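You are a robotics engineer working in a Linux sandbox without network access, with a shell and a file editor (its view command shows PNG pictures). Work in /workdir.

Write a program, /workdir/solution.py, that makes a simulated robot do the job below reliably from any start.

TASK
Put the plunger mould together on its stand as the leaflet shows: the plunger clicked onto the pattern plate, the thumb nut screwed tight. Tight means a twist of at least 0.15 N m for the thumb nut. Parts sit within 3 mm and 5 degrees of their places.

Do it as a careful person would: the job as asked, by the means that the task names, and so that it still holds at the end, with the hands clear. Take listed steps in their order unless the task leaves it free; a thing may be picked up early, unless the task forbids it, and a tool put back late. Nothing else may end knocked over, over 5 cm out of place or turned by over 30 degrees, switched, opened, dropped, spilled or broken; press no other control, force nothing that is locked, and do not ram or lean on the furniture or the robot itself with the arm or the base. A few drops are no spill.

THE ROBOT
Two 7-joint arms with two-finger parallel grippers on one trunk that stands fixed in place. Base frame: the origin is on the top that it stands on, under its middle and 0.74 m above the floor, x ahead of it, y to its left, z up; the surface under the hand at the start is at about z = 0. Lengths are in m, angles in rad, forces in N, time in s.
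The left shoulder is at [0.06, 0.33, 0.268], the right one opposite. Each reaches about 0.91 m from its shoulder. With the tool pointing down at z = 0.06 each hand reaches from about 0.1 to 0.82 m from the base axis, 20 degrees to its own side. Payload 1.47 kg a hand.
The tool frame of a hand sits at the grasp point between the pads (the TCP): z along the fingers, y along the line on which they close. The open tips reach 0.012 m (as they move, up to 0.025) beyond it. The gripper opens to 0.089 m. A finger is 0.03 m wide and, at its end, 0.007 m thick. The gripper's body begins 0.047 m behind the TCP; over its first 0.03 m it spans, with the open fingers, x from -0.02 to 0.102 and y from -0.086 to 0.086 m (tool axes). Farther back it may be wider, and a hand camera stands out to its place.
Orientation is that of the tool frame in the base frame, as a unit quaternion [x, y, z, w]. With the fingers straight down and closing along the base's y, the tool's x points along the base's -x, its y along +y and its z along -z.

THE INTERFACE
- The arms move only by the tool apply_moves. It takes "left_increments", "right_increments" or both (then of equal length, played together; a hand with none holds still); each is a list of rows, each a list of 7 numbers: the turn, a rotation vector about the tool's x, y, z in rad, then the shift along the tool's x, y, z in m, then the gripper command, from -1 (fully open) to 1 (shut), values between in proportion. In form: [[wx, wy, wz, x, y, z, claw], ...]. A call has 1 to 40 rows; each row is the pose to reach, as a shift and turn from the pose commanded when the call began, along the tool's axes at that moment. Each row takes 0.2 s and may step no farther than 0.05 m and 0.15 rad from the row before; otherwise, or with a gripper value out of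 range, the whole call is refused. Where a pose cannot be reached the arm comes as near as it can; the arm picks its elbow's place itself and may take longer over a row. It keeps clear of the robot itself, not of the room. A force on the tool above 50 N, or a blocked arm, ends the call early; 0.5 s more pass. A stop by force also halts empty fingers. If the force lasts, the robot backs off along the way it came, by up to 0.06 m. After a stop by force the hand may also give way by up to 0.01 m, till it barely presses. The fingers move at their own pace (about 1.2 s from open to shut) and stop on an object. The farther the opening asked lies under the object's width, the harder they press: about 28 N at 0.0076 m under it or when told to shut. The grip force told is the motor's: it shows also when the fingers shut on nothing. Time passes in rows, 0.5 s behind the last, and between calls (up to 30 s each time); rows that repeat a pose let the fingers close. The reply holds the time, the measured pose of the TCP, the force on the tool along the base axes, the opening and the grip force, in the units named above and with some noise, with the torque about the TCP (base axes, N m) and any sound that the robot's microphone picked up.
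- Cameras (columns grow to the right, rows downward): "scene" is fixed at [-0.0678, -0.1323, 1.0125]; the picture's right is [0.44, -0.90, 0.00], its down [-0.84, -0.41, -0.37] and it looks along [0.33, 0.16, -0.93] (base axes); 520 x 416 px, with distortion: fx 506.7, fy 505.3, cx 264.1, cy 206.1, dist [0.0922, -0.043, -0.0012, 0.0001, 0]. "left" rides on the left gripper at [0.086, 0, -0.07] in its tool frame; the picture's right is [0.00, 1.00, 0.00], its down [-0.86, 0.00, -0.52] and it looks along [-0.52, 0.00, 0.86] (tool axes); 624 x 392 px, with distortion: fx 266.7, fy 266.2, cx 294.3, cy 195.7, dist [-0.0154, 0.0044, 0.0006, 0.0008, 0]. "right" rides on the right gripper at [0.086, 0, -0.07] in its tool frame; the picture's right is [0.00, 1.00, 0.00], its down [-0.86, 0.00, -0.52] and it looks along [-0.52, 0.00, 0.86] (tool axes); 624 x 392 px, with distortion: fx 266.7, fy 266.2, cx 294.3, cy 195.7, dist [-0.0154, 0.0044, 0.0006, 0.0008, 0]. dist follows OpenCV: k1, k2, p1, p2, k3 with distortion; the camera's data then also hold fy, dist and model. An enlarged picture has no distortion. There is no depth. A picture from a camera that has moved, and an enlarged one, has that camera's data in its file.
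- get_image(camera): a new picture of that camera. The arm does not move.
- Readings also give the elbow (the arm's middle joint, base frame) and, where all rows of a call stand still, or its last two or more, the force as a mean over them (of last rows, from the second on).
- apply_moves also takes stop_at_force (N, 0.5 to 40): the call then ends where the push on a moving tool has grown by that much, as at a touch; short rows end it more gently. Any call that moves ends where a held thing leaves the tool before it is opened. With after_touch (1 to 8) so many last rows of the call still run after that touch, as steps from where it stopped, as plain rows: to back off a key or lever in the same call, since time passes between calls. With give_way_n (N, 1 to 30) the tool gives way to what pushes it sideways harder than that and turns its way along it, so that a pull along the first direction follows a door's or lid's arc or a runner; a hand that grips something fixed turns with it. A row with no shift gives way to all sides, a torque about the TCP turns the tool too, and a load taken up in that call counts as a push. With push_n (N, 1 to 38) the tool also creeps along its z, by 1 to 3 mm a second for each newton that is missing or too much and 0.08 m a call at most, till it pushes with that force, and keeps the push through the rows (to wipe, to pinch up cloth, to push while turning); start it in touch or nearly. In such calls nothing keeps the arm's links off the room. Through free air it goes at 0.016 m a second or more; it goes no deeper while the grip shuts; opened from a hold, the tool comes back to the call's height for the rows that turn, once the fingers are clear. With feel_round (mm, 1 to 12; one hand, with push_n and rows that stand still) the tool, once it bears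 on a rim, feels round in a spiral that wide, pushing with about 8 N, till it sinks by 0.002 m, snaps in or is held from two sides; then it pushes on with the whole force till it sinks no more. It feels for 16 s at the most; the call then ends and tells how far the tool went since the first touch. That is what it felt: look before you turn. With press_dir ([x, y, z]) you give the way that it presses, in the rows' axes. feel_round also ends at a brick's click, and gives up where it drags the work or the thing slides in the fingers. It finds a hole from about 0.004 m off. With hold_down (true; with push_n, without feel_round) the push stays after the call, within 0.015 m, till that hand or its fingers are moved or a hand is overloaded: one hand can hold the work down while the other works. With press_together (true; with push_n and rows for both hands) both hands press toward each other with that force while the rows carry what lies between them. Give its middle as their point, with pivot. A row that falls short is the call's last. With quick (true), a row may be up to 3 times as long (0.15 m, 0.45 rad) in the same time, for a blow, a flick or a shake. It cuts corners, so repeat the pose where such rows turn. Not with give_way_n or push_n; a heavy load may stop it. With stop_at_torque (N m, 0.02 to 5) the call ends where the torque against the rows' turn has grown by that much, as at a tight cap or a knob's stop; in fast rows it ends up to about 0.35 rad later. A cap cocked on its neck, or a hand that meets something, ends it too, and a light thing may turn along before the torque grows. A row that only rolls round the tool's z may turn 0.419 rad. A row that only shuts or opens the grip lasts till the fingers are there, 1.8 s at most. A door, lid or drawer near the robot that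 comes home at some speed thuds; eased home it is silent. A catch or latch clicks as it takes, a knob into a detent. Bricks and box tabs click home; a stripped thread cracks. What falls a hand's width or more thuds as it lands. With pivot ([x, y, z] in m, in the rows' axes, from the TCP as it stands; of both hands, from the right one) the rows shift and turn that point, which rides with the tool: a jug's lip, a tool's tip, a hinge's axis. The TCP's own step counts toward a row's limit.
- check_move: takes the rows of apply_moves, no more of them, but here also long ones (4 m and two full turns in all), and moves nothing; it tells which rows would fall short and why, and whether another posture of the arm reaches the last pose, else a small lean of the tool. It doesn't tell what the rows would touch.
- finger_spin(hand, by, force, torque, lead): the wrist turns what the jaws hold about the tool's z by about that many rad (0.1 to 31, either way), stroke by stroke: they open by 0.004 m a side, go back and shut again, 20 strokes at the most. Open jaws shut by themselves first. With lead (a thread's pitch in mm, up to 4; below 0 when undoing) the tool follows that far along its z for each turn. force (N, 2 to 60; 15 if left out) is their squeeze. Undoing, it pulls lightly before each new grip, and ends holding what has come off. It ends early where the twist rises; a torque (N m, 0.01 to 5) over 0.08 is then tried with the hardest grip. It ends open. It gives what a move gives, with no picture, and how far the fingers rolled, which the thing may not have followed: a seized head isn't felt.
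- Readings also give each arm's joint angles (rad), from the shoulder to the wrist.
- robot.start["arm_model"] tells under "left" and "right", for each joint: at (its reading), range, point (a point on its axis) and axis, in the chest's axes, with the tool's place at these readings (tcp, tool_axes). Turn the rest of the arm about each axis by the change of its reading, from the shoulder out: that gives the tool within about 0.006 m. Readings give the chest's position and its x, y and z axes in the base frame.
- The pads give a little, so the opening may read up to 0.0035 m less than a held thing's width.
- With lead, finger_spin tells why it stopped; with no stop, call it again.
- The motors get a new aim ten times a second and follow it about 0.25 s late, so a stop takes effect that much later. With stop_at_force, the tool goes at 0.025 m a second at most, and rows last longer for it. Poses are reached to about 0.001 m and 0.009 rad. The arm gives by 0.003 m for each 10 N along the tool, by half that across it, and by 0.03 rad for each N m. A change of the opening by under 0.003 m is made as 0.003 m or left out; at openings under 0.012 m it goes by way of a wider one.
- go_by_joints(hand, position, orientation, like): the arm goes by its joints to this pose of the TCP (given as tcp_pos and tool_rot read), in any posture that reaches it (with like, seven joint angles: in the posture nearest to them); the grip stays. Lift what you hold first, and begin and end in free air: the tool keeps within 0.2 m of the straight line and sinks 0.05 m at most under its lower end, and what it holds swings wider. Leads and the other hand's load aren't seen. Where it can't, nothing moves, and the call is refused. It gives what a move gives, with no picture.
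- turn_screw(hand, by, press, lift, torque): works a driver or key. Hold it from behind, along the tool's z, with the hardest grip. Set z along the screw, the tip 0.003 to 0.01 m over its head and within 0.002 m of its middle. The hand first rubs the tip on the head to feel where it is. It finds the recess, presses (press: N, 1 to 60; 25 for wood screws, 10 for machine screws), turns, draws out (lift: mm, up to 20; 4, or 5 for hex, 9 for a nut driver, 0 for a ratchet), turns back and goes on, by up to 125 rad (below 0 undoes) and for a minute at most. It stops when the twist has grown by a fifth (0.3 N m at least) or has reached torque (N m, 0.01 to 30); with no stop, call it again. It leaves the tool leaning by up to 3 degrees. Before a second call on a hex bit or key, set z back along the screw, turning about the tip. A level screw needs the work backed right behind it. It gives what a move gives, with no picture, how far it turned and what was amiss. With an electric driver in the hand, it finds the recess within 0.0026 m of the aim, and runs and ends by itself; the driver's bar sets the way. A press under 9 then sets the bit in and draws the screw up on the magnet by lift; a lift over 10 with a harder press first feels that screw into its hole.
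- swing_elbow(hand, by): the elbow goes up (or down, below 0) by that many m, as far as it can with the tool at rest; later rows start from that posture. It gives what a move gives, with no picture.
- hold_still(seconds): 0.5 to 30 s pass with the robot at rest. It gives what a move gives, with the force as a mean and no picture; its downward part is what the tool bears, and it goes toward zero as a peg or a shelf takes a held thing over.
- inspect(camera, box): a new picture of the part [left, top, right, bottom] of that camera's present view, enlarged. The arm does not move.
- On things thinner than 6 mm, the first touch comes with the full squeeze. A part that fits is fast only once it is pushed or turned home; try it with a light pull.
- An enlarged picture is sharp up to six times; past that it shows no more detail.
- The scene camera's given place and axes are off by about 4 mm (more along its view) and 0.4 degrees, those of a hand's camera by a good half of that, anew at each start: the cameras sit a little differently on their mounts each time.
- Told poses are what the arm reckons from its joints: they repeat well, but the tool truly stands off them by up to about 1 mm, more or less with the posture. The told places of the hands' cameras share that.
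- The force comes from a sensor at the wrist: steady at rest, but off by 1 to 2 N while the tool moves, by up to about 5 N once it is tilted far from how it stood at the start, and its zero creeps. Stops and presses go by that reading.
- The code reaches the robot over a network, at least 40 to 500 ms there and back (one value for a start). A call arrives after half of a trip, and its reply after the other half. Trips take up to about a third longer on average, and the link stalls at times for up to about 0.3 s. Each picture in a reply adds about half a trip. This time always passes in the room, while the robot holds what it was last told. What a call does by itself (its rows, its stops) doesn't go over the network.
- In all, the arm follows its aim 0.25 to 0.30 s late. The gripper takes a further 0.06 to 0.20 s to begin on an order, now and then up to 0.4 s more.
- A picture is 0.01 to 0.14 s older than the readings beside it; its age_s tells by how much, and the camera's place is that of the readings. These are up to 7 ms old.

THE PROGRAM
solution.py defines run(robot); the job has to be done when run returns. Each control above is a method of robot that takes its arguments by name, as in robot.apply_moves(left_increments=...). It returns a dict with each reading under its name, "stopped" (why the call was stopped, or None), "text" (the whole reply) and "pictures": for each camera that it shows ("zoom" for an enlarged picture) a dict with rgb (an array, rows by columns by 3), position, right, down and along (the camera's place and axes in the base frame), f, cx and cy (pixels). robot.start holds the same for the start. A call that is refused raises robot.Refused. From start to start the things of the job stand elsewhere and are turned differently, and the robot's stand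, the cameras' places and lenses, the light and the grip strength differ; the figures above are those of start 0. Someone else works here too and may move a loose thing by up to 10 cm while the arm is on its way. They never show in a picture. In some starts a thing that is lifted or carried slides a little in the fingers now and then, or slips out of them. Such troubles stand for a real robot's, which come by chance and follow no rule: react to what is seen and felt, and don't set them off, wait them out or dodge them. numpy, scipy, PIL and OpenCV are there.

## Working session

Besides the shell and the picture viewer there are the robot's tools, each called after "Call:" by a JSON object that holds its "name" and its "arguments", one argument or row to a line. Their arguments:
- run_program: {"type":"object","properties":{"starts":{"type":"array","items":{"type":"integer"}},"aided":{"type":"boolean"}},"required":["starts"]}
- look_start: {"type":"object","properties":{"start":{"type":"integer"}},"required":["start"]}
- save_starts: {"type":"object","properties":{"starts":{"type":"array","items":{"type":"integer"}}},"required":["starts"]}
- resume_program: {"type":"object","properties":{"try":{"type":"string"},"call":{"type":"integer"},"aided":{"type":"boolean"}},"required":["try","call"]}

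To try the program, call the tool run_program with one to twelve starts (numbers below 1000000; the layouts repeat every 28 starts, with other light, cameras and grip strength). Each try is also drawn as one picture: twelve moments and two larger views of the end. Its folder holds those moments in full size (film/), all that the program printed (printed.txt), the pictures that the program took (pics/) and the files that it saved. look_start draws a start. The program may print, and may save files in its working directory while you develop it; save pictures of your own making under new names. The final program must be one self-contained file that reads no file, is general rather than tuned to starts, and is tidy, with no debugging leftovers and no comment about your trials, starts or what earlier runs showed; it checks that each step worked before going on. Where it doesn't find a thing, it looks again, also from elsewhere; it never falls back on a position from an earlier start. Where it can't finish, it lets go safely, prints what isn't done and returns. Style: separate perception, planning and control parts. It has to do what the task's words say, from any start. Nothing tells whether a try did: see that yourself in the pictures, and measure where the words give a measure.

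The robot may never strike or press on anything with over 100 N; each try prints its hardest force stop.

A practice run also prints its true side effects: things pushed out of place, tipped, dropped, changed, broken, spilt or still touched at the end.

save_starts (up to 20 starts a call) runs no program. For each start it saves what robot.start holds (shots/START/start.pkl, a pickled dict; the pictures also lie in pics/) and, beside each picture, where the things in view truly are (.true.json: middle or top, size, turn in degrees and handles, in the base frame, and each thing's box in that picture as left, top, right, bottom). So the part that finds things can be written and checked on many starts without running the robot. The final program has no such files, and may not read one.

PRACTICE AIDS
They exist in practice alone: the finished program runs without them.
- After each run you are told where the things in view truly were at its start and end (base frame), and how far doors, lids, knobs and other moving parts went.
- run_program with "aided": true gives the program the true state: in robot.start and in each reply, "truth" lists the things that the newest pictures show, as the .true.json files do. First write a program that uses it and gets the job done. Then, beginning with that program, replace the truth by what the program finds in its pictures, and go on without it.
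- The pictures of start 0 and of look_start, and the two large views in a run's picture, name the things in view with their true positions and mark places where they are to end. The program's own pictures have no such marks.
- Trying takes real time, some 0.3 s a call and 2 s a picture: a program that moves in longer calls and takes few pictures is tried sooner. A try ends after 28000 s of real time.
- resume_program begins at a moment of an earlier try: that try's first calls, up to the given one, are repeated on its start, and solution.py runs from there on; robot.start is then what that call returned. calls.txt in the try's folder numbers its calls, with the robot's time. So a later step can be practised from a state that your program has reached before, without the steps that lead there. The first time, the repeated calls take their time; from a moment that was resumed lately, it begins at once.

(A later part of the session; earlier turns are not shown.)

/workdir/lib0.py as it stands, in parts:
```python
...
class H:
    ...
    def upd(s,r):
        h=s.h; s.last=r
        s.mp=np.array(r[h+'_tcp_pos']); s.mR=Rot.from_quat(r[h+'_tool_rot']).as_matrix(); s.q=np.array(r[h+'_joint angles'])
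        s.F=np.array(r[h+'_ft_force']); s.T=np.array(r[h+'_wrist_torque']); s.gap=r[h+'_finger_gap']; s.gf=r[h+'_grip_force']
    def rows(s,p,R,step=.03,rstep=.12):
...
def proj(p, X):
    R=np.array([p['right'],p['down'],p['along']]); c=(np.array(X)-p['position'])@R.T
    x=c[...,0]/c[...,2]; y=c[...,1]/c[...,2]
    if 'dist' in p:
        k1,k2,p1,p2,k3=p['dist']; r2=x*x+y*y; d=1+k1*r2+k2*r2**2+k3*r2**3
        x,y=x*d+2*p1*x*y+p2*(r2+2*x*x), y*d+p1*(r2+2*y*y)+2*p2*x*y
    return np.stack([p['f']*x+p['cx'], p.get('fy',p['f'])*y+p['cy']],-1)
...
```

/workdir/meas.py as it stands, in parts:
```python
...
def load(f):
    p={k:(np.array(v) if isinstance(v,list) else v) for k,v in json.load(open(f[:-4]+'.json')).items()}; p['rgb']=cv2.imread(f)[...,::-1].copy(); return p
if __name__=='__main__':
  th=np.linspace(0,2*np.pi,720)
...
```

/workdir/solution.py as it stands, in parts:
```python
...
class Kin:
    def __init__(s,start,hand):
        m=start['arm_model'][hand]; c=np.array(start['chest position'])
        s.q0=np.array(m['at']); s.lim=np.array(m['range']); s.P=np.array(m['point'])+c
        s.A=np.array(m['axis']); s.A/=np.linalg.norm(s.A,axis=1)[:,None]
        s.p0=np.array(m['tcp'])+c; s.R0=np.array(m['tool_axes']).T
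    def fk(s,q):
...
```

View /workdir/v/a.png

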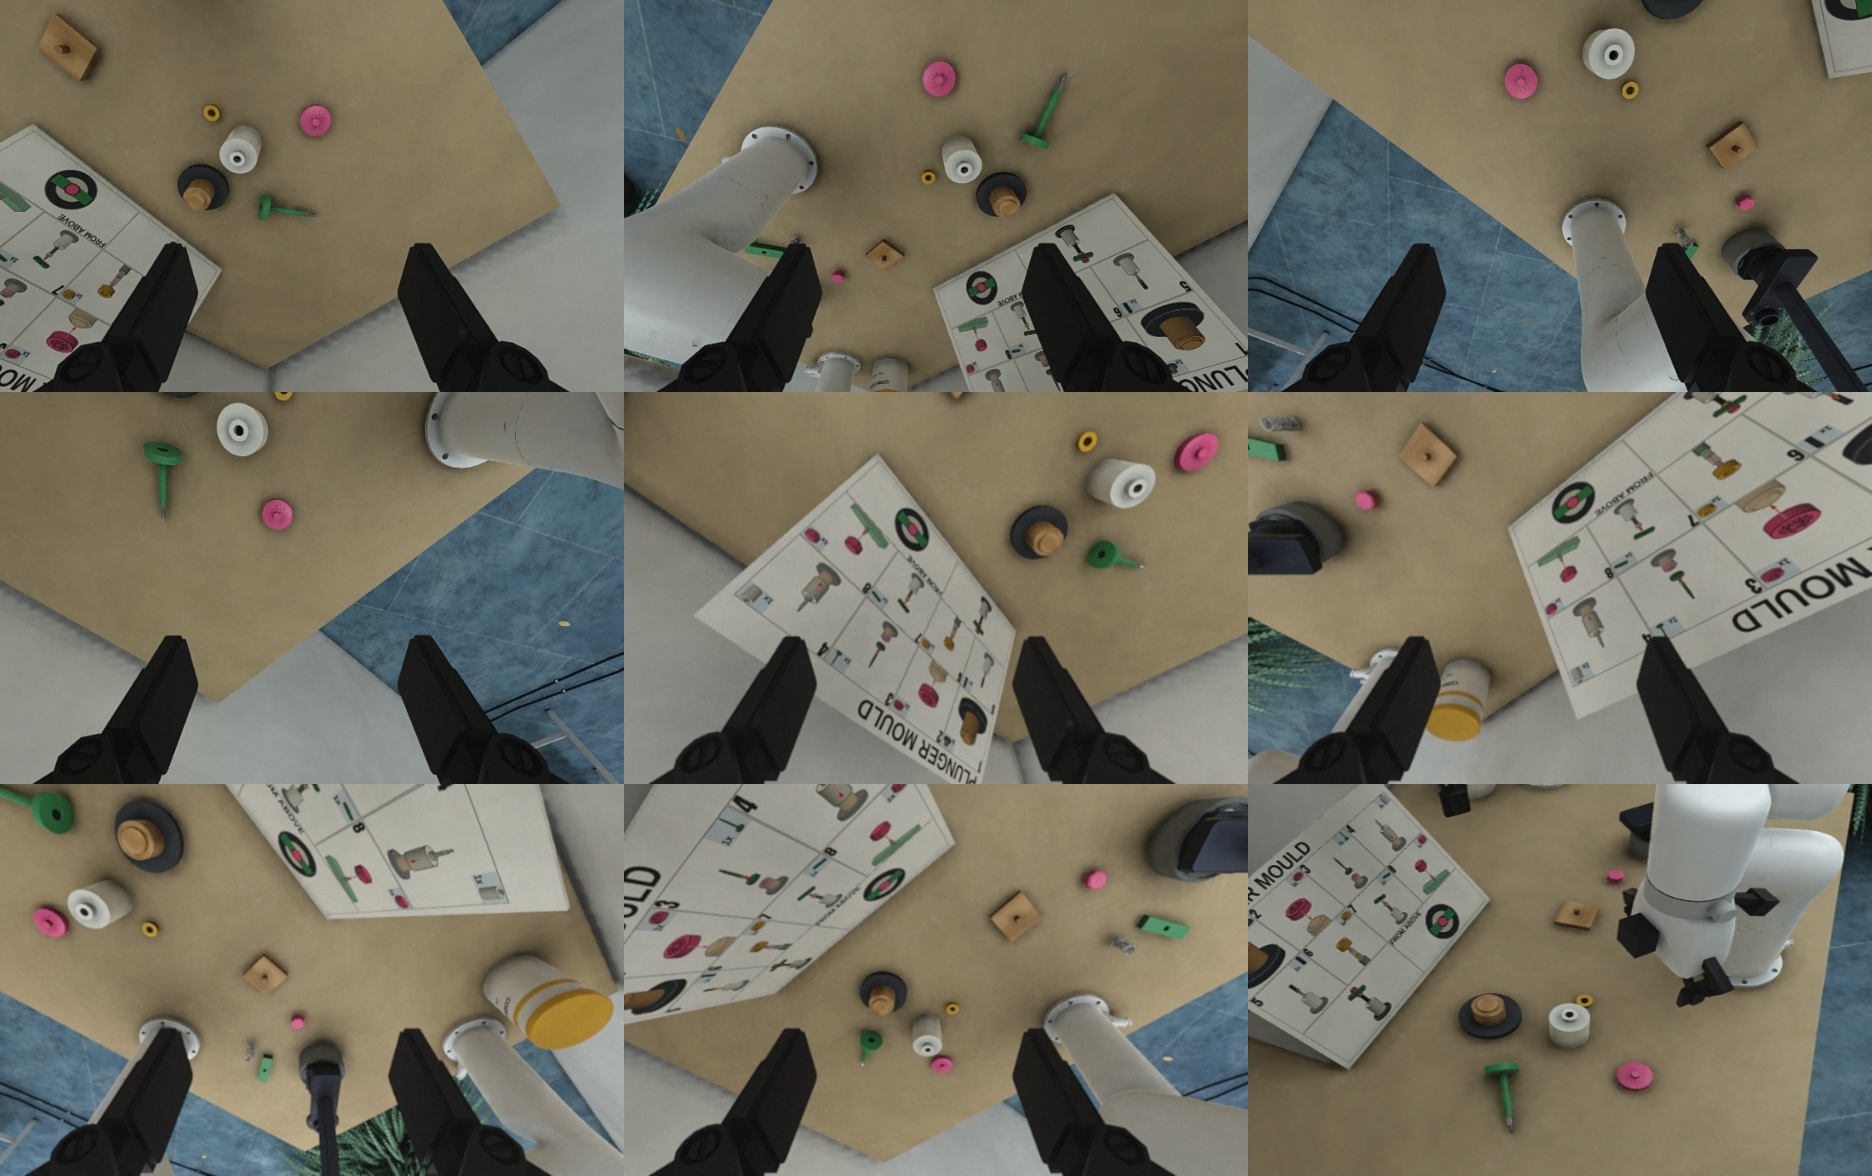

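```bash
cd /workdir; cat > src/00_head.py <<'E'
"""Put the plunger mould together on its stand with a two-armed robot.

The file has five parts: geometry, what is known of the things, perception
(pictures to poses), planning (poses to postures and paths) and control (the
robot's calls). The job at the end ties them together.
"""
import itertools
from dataclasses import dataclass, field, replace

import cv2
import numpy as np
from scipy.spatial.transform import Rotation

HANDS = ("left", "right")
X, Y, Z = np.eye(3)


class Trouble(Exception):
    """A step did not work out; it may be tried again."""


# =============================================================================
# Geometry: poses are 4 x 4 matrices, alone or in stacks
# =============================================================================

def norm(v):
    return np.linalg.norm(v, axis=-1)


def unit(v):
    return v / np.maximum(norm(v), 1e-12)[..., None]


def wrap(angle, period=2 * np.pi):
    return (angle + period / 2) % period - period / 2


def heading(angle):
    return np.array([np.cos(angle), np.sin(angle), 0.0])


def pose(rotation=np.eye(3), position=(0, 0, 0)):
    matrix = np.eye(4)
    matrix[:3, :3], matrix[:3, 3] = rotation, position
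    return matrix


def shift(vector):
    return pose(position=vector)


def turn(vector):
    return pose(Rotation.from_rotvec(vector).as_matrix())


def turned_about(frame, vector, point):
    """The pose after a turn about an axis through a point, both in the base frame."""
    return shift(point) @ turn(vector) @ shift(-np.asarray(point)) @ frame


def inverse(frame):
    return np.linalg.inv(frame)


def carry(frame, points):
    """Points given in a frame, expressed in the frame's parent."""
    return np.asarray(points) @ np.swapaxes(frame[..., :3, :3], -1, -2) + frame[..., None, :3, 3]


def place_of(frame):
    return frame[..., :3, 3]


def axis_of(frame):
    return frame[..., :3, 2]


def rotation_vector(frame):
    return Rotation.from_matrix(frame[..., :3, :3]).as_rotvec()


def angle_between(a, b):
    return np.arccos(np.clip(np.sum(unit(a) * unit(b), -1), -1, 1))


def segment_distance(points, a, b):
    along = np.clip((points - a) @ (b - a) / max((b - a) @ (b - a), 1e-12), 0, 1)
    return norm(points - a - along[..., None] * (b - a))

E
cat > src/30_kin.py <<'E'

# =============================================================================
# Planning: the robot's body, the free room, paths and grips
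# =============================================================================

FULL_GAP = 0.089
# Capsules (link, end, end, radius) of the right arm with all joints at zero, from its foot.
LINKS = (
    (0, (0, 0, .03), (0, 0, .16), .05), (1, (0, 0, .21), (0, 0, .267), .05),
    (2, (0, -.01, .267), (0, .06, .267), .05), (2, (0, .07, .3), (0, .07, .36), .047),
    (2, (0, .03, .38), (0, 0, .39), .047), (3, (0, 0, .43), (.0525, 0, .56), .047),
    (4, (.0525, -.035, .56), (.0525, -.065, .56), .045), (4, (.03, -.065, .59), (-.025, -.06, .65), .043),
    (4, (-.025, -.02, .665), (-.025, 0, .76), .042), (5, (-.025, -.03, .795), (-.025, -.06, .83), .037),
    (5, (-.025, -.06, .867), (-.025, -.06, .9035), .037), (6, (-.025, 0, .9035), (-.101, 0, .9035), .041),
    (6, (-.101, 0, .94), (-.101, 0, .975), .041))
# Balls (x, y, z, radius) of the gripper's body and camera in the tool frame.
HAND_BODY = (
    (0, 0, -.135, .043), (0, .045, -.165, .018), (0, -.045, -.165, .018),
    (0, .03, -.105, .032), (0, -.03, -.105, .032), (0, .035, -.068, .023), (0, -.035, -.068, .023),
    (0, 0, -.068, .023), (-.04, .015, -.102, .025), (-.04, -.015, -.102, .025),
    (.05, 0, -.115, .02), (.072, 0, -.098, .02), (.09, 0, -.077, .027))
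# Capsules (end, end, radius) of the mast between the arms.
MAST = (((0, 0, 0), (0, 0, .04), .048), ((0, 0, .04), (0, 0, .1), .03), ((-.075, 0, .1), (.065, 0, .1), .026),
        ((0, 0, .1), (-.12, 0, .7), .025), ((-.13, 0, .8), (-.13, 0, .8), .11))


def finger_reach(gap):
    """How far the fingertips reach beyond the TCP at an opening."""
    return np.sqrt(0.055 ** 2 - (gap / 2 - 0.0089) ** 2) - 0.03


def finger_balls(gap):
    """Balls (x, y, z, radius) of the fingers and their knuckles in the tool frame."""
    tip, half = finger_reach(gap), gap / 2
    one = [(x, half + .004, tip - back, .007) for x in (-.009, 0, .009) for back in (.007, .019)]
    one += [(x, half + .007, tip - .034, .011) for x in (-.006, .006)]
    one += [(0, half + .013, tip - .055, .018), (0, half + .022, tip - .076, .021)]
    return np.array(one + [(x, -y, z, r) for x, y, z, r in one])


class Chain:
    """The kinematics of one arm, and the balls that stand for its links."""

    def __init__(self, start, hand):
        model = start["arm_model"][hand]
        chest = pose(np.transpose(start["chest axes"]), start["chest position"])
        self.limits = np.array(model["range"])
        self.points = carry(chest, model["point"])
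        self.axes = unit(np.array(model["axis"]) @ chest[:3, :3].T)
        tool = chest @ pose(np.transpose(model["tool_axes"]), model["tcp"])
        to_zero = self.frames(-np.array(model["at"]))
        self.points = carry(to_zero[:7], self.points[:, None])[:, 0]
        self.axes = np.einsum("kij,kj->ki", to_zero[:7, :3, :3], self.axes)
        self.tool_at_zero = to_zero[7] @ tool
        self.foot = self.points[0] * (1, 1, 0)
        self.sense = np.sign(self.axes[0, 2])
        balls = [(link, *(point * (1, self.sense, 1) + self.foot), radius) for link, a, b, radius in LINKS
                 for point in np.linspace(a, b, 1 + int(np.ceil(norm(np.subtract(a, b)) / 0.045)))]
        self.ball_links = np.array([ball[0] for ball in balls])
        self.link_balls = np.array([ball[1:] for ball in balls])

    def frames(self, joints):
        """How each link has moved away from its place at zero: (..., 8, 4, 4)."""
        skew = np.cross(np.eye(3), self.axes[:, None])
        angle = joints[..., None, None]
        steps = np.zeros(joints.shape + (4, 4))
        steps[..., :3, :3] = np.eye(3) + np.sin(angle) * skew + (1 - np.cos(angle)) * (skew @ skew)
        steps[..., :3, 3] = self.points - (steps[..., :3, :3] @ self.points[..., None])[..., 0]
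        steps[..., 3, 3] = 1
        frames = np.empty(joints.shape[:-1] + (8, 4, 4))
        frames[..., 0, :, :] = np.eye(4)
        for i in range(7):
            frames[..., i + 1, :, :] = frames[..., i, :, :] @ steps[..., i, :, :]
        return frames

    def tool(self, joints):
        return self.frames(joints)[..., 7, :, :] @ self.tool_at_zero

    def balls(self, joints, tool_balls):
        """Centres (..., n, 3) and radii (n) of the links' balls, followed by those given in the tool frame."""
        frames = self.frames(joints)
        own = frames[..., self.ball_links, :3, :]
        links = (own[..., :3] @ self.link_balls[:, :3, None])[..., 0] + own[..., 3]
        hand = carry(frames[..., 7, :, :] @ self.tool_at_zero, tool_balls[:, :3])
        return np.concatenate([links, hand], -2), np.r_[self.link_balls[:, 3], tool_balls[:, 3]]

    def slack(self, joints):
        """The least distance of any joint from its limits."""
        return np.minimum(joints - self.limits[:, 0], self.limits[:, 1] - joints).min(-1)

    def solve(self, targets, joints, elbow=None, rounds=8):
        """Postures (n, 7) near the given ones that reach the targets, and whether they do.

        With elbow, the elbow is also drawn that far aside of the arm's upright plane.
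        """
        joints = np.array(joints, float)
        aside = unit(np.cross(Z, self.wrist(targets) - self.foot))
        for i in range(rounds + 1):
            frames = self.frames(joints)
            tool = frames[:, 7] @ self.tool_at_zero
            points = (frames[:, :7, :3, :3] @ self.points[..., None])[..., 0] + frames[:, :7, :3, 3]
            axes = (frames[:, :7, :3, :3] @ self.axes[..., None])[..., 0]
            twist = np.cross(np.swapaxes(tool[:, :3, :3], 1, 2), np.swapaxes(targets[:, :3, :3], 1, 2)).sum(1) / 2
            miss = np.c_[place_of(targets) - place_of(tool), 0.3 * twist]
            if i == rounds:
                break
            rates = np.concatenate([np.cross(axes, place_of(tool)[:, None] - points), 0.3 * axes], -1)
            if elbow is not None and i < rounds - 4:
                swing = np.einsum("nkj,nj->nk", np.cross(axes, points[:, 3:4] - points), aside) * (np.arange(7) < 3)
                rates = np.concatenate([rates, 0.5 * swing[..., None]], -1)
                miss = np.c_[miss, 0.5 * (elbow - np.sum((points[:, 3] - self.foot) * aside, -1))]
            gram = np.swapaxes(rates, 1, 2) @ rates + (2e-5 + 0.02 * np.sum(miss ** 2, -1))[:, None, None] * np.eye(miss.shape[1])
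            step = (rates @ np.linalg.solve(gram, miss[..., None]))[..., 0]
            joints += step / np.maximum(1, np.abs(step).max(-1, keepdims=True) / 0.5)
        aligned = np.einsum("nij,nij->n", tool[:, :3, :3], targets[:, :3, :3]) > 2.9
        return joints, aligned & (norm(miss) < 5e-4)

    def wrist(self, targets):
        return place_of(targets) - 0.247 * axis_of(targets)

    def postures(self, targets, elbows=(0, -.07, .07, -.14, .14, -.2, .2)):
        """All sorts of postures for the targets: (index of the target, joints)."""
        offset = self.wrist(targets) - self.foot
        bearing = np.arctan2(offset[:, 1], offset[:, 0]) * self.sense
        bends = (1.1, -0.7) if axis_of(targets)[:, 2].max() > -0.8 else (1.1,)
        index, elbow, bend = np.array(list(itertools.product(range(len(targets)), elbows, bends))).T
        index = index.astype(int)
        seeds = np.zeros((len(index), 7))
        seeds[:, 0], seeds[:, 3], seeds[:, 5] = bearing[index], 1.9, bend
        seeds[:, 1] = np.clip(2.5 * (norm(offset[index, :2]) - 0.38), -0.9, 0.9)
        seeds[:, 1] += 0.15 * np.sign(seeds[:, 1])
        roll = inverse(self.tool(seeds)) @ targets[index]
        seeds[:, 6] = self.sense * np.arctan2(roll[:, 1, 0] - roll[:, 0, 1], roll[:, 0, 0] + roll[:, 1, 1])
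        joints, reached = self.solve(targets[index], seeds, elbow, rounds=18)
        joints = wrap(joints)
        return index[reached], joints[reached]

E
cat > build.py <<'E'
import glob,sys
src=''.join(open(f).read() for f in sorted(glob.glob('/workdir/src/*.py')))
open('/workdir/sol.py','w').write(src.rstrip('\n')+'\n')
if len(sys.argv)>1:
    extra=''.join(open(f).read() for f in sys.argv[1:] if f!='final')
    open('/workdir/solution.py','w').write(src.rstrip('\n')+'\n'+('\n\n'+extra if extra else ''))
E
python build.py; cat > t_kin.py <<'E'
from sol import *
import pickle,time
np.set_printoptions(precision=3,suppress=True,linewidth=200)
st,out=pickle.load(open('sv/16.pkl','rb'))
for h in HANDS:
    c=Chain(st,h); print(h,c.foot,c.sense,len(c.link_balls)); print(c.tool_at_zero)
    for hh,r,m in out[::3]:
        T=c.tool(np.array(m[h+'_joint angles'])); print(place_of(T)-m[h+'_tcp_pos'])
    Ts=np.array([shift([x,y,.03])@turn(Z*a)@turn(Y*(np.pi-l)) for x in (.1,.25,.4) for y in (-.2,0,.1) for a in np.arange(12)*.52 for l in (0,.6)])
    t=time.time(); i,q=c.postures(Ts); print(len(Ts),len(i),len(set(i)),time.time()-t)
    print(q[i==100]); print(q[i==101]);print(q[i==0])
E
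python t_kin.py
```

```text
left [0.06 0.33 0.  ] -1.0 39
[[-1.     0.    -0.    -0.041]
 [-0.    -1.     0.     0.33 ]
 [-0.     0.     1.     1.15 ]
 [ 0.     0.     0.     1.   ]]
[-0. -0. -0.]
[-0.  0.  0.]
[0. 0. 0.]
216 1491 213 0.10031437873840332
[[ 1.047  0.12   0.001  2.576 -0.     0.445 -1.054]
 [ 2.152  0.261 -1.041  2.556  0.482  0.501 -1.406]
 [-0.056  0.261  1.041  2.556 -0.482  0.501 -0.702]
 [ 2.405  0.501 -1.272  2.516  0.854  0.654 -1.67 ]
 [-0.309  0.501  1.273  2.516 -0.854  0.654 -0.438]
 [ 2.498  0.753 -1.381  2.484  1.098  0.855 -1.826]
 [-0.402  0.754  1.381  2.484 -1.098  0.855 -0.282]]
[[ 1.332  0.372 -0.061  2.215 -0.479  1.038 -0.484]
 [ 1.925  0.462 -0.664  2.233 -0.195  0.959 -0.701]
 [ 0.71   0.447  0.587  2.189 -0.723  1.174 -0.303]
 [ 2.266  0.665 -1.008  2.235  0.135  0.951 -0.956]
 [ 0.344  0.653  1.001  2.16  -0.941  1.367 -0.152]
 [ 2.439  0.918 -1.193  2.217  0.456  1.029 -1.202]
 [ 0.172  0.919  1.244  2.134 -1.132  1.6   -0.038]]
[[ 1.495  0.494  0.     1.992 -0.     0.655 -1.646]
 [ 1.992  0.566 -0.525  1.976  0.426  0.708 -1.936]
 [ 0.999  0.566  0.525  1.976 -0.426  0.709 -1.357]
 [ 2.335  0.767 -0.932  1.939  0.817  0.869 -2.179]
 [ 0.656  0.767  0.932  1.939 -0.817  0.87  -1.114]
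 [ 2.521  1.06  -1.234  1.904  1.15   1.124 -2.339]
 [ 0.47   1.06   1.234  1.903 -1.15   1.124 -0.954]]
right [ 0.06 -0.33  0.  ] 1.0 39
[[-1.     0.    -0.    -0.041]
 [-0.    -1.    -0.    -0.33 ]
 [-0.    -0.     1.     1.15 ]
 [ 0.     0.     0.     1.   ]]
[-0.     0.001  0.   ]
[-0.     0.001  0.   ]
[ 0.001 -0.     0.   ]
216 1492 214 0.0892338752746582
[[ 1.048  0.121  0.     2.576  0.     0.445 -3.133]
 [-0.053  0.261  1.039  2.555 -0.482  0.501 -2.781]
 [ 2.151  0.261 -1.04   2.555  0.482  0.501  2.798]
 [-0.307  0.501  1.271  2.515 -0.854  0.654 -2.517]
 [ 2.404  0.501 -1.272  2.515  0.854  0.654  2.534]
 [-0.4    0.754  1.38   2.483 -1.098  0.855 -2.361]
 [ 2.498  0.754 -1.38   2.483  1.098  0.855  2.379]]
[[ 1.05   0.259  0.008  2.954  0.019 -0.671  3.14 ]
 [ 0.291  0.39   0.862  2.93   0.434 -0.724  2.699]
 [ 1.821  0.387 -0.86   2.933 -0.404 -0.716 -2.696]
 [ 2.676 -0.456 -1.868  2.674 -2.45   0.341 -1.122]
 [-0.581 -0.457  1.877  2.669  2.467  0.328  1.126]
 [ 2.529 -0.693 -1.792  2.725 -2.321  0.509 -1.426]
 [-0.431 -0.693  1.799  2.721  2.329  0.493  1.441]]
[[ 1.273 -1.352 -0.001 -2.831 -0.002  1.042 -1.868]
 [ 1.373 -1.343 -0.941 -2.878 -1.009  1.194 -1.54 ]
 [ 1.173 -1.344  0.942 -2.878  1.01   1.195 -2.196]
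 [ 1.533 -1.704 -1.55  -2.918 -1.521  1.696 -1.382]
 [ 1.014 -1.704  1.549 -2.917  1.52   1.696 -2.353]
 [ 1.495 -1.947 -1.844 -2.912 -1.748  1.999 -1.403]
 [ 1.052 -1.947  1.843 -2.912  1.748  1.998 -2.332]]
```

```bash
cd /workdir; cat > t_ov.py <<'E'
from sol import *
import pickle,sys
from lib0 import proj
def draw(p,balls):
    im=cv2.resize(p['rgb'],None,fx=1.5,fy=1.5); im=(255*(im/255)**.6).astype('uint8')
    for c,r,col in balls:
        d=(c-p['position'])@p['along']
        if d<.1 or angle_between(c-p['position'],np.array(p['along']))>1.1: continue
        v=unit(c-p['position']); a=unit(np.cross(v,[.1,.2,1])); b=np.cross(v,a); t=np.linspace(0,6.28,20)[:,None]
        cv2.polylines(im,[(proj(p,c+r*(a*np.cos(t)+b*np.sin(t)))*1.5).astype('int32')],True,col,1)
    return im
def allballs(st,m):
    B=[]
    for h in HANDS:
        c=Chain(st,h); C,R=c.balls(np.array(m[h+'_joint angles']),np.r_[HAND_BODY,finger_balls(m[h+'_finger_gap'])])
        B+=[(a,b,(255,0,0)) for a,b in zip(C,R)]
    for a,b,r in MAST: B+=[(x,r,(0,255,0)) for x in np.linspace(a,b,1+int(norm(np.subtract(a,b))/.03))]
    return B
if __name__=='__main__':
    ims=[]
    for s,k in ((16,2),(13,2),(13,6),(20,6)):
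        st,out=pickle.load(open(f'sv/{s}.pkl','rb')); h,r,m=out[k]
        ims.append(draw(r['pictures'][h],allballs(st,m)))
    cv2.imwrite('v/a.png',np.vstack([np.hstack(ims[i:i+2]) for i in (0,2)])[...,::-1])
E
python t_ov.py
```

```text
(no output)
```

View /workdir/v/a.png

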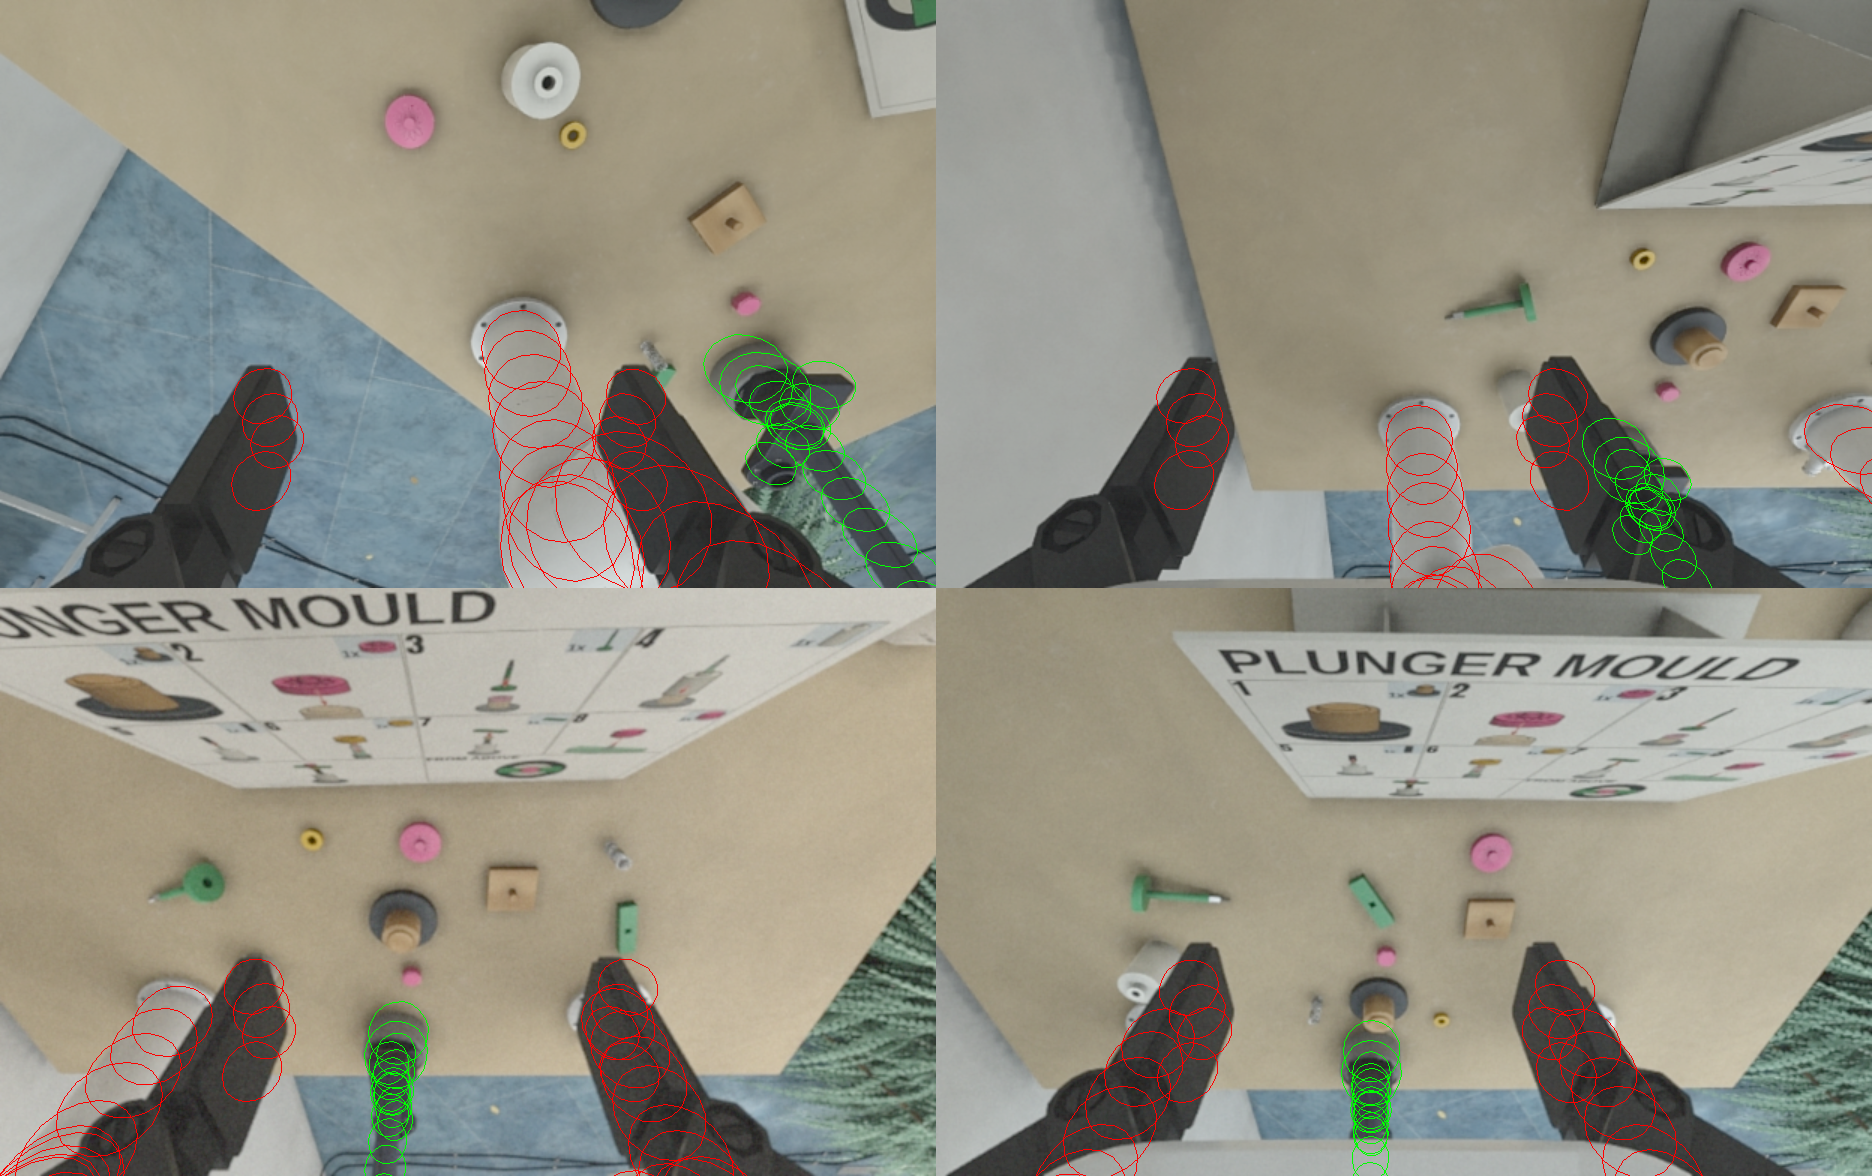

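```bash
cd /workdir; cat > t_ov2.py <<'E'
from sol import *
import pickle,sys
from lib0 import proj
ims=[]
def box(p,lo,hi,im,o,k,col):
    C=np.array(list(itertools.product(*zip(lo,hi))))
    for i,j in itertools.combinations(range(8),2):
        if (C[i]!=C[j]).sum()==1:
            u=(proj(p,np.linspace(C[i],C[j],8))-o+.5)*k; cv2.polylines(im,[u.astype('int32')],False,col,1)
c=[]
for s in range(28):
    st,out=pickle.load(open(f'sv/{s}.pkl','rb'))
    for p in [r['pictures'][h] for h,r,m in out]:
        u=proj(p,np.array([0,0,.08])); d=np.array([0,0,.08])-p['position']
        if 70<u[0]<560 and 60<u[1]<215 and d@p['along']>0: c.append((np.arctan2(-d[1],-d[0]),norm(d),s,p))
c.sort(key=lambda x:x[0]); print([(round(x[0],2),round(x[1],2),x[2]) for x in c])
for a,d,s,p in [c[int(i)] for i in np.linspace(0,len(c)-1,6)]:
    u=proj(p,np.array([0,0,.08])); o=np.maximum(0,(u-[80,70]).astype(int)); o[0]=min(o[0],624-160); k=4
    im=cv2.resize(p['rgb'][o[1]:o[1]+150,o[0]:o[0]+160],None,fx=k,fy=k,interpolation=cv2.INTER_CUBIC); im=(255*(im/255)**.5).astype('uint8')
    box(p,*eval(sys.argv[1]),im,o,k,(255,0,0)); ims.append(im)
    for z in (0,.05):
        t=np.linspace(0,6.28,30); cv2.polylines(im,[((proj(p,np.c_[.045*np.cos(t),.045*np.sin(t),z+0*t])-o+.5)*k).astype('int32')],True,(0,255,0),1)
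cv2.imwrite('v/a.png',np.vstack([np.hstack(ims[i:i+3]) for i in (0,3)])[...,::-1])
E
python t_ov2.py "(-.09,-.022,.09),(.08,.022,.11)"
```

```text
[(np.float64(-0.52), np.float64(0.55), 12), (np.float64(-0.39), np.float64(0.54), 26)]
```

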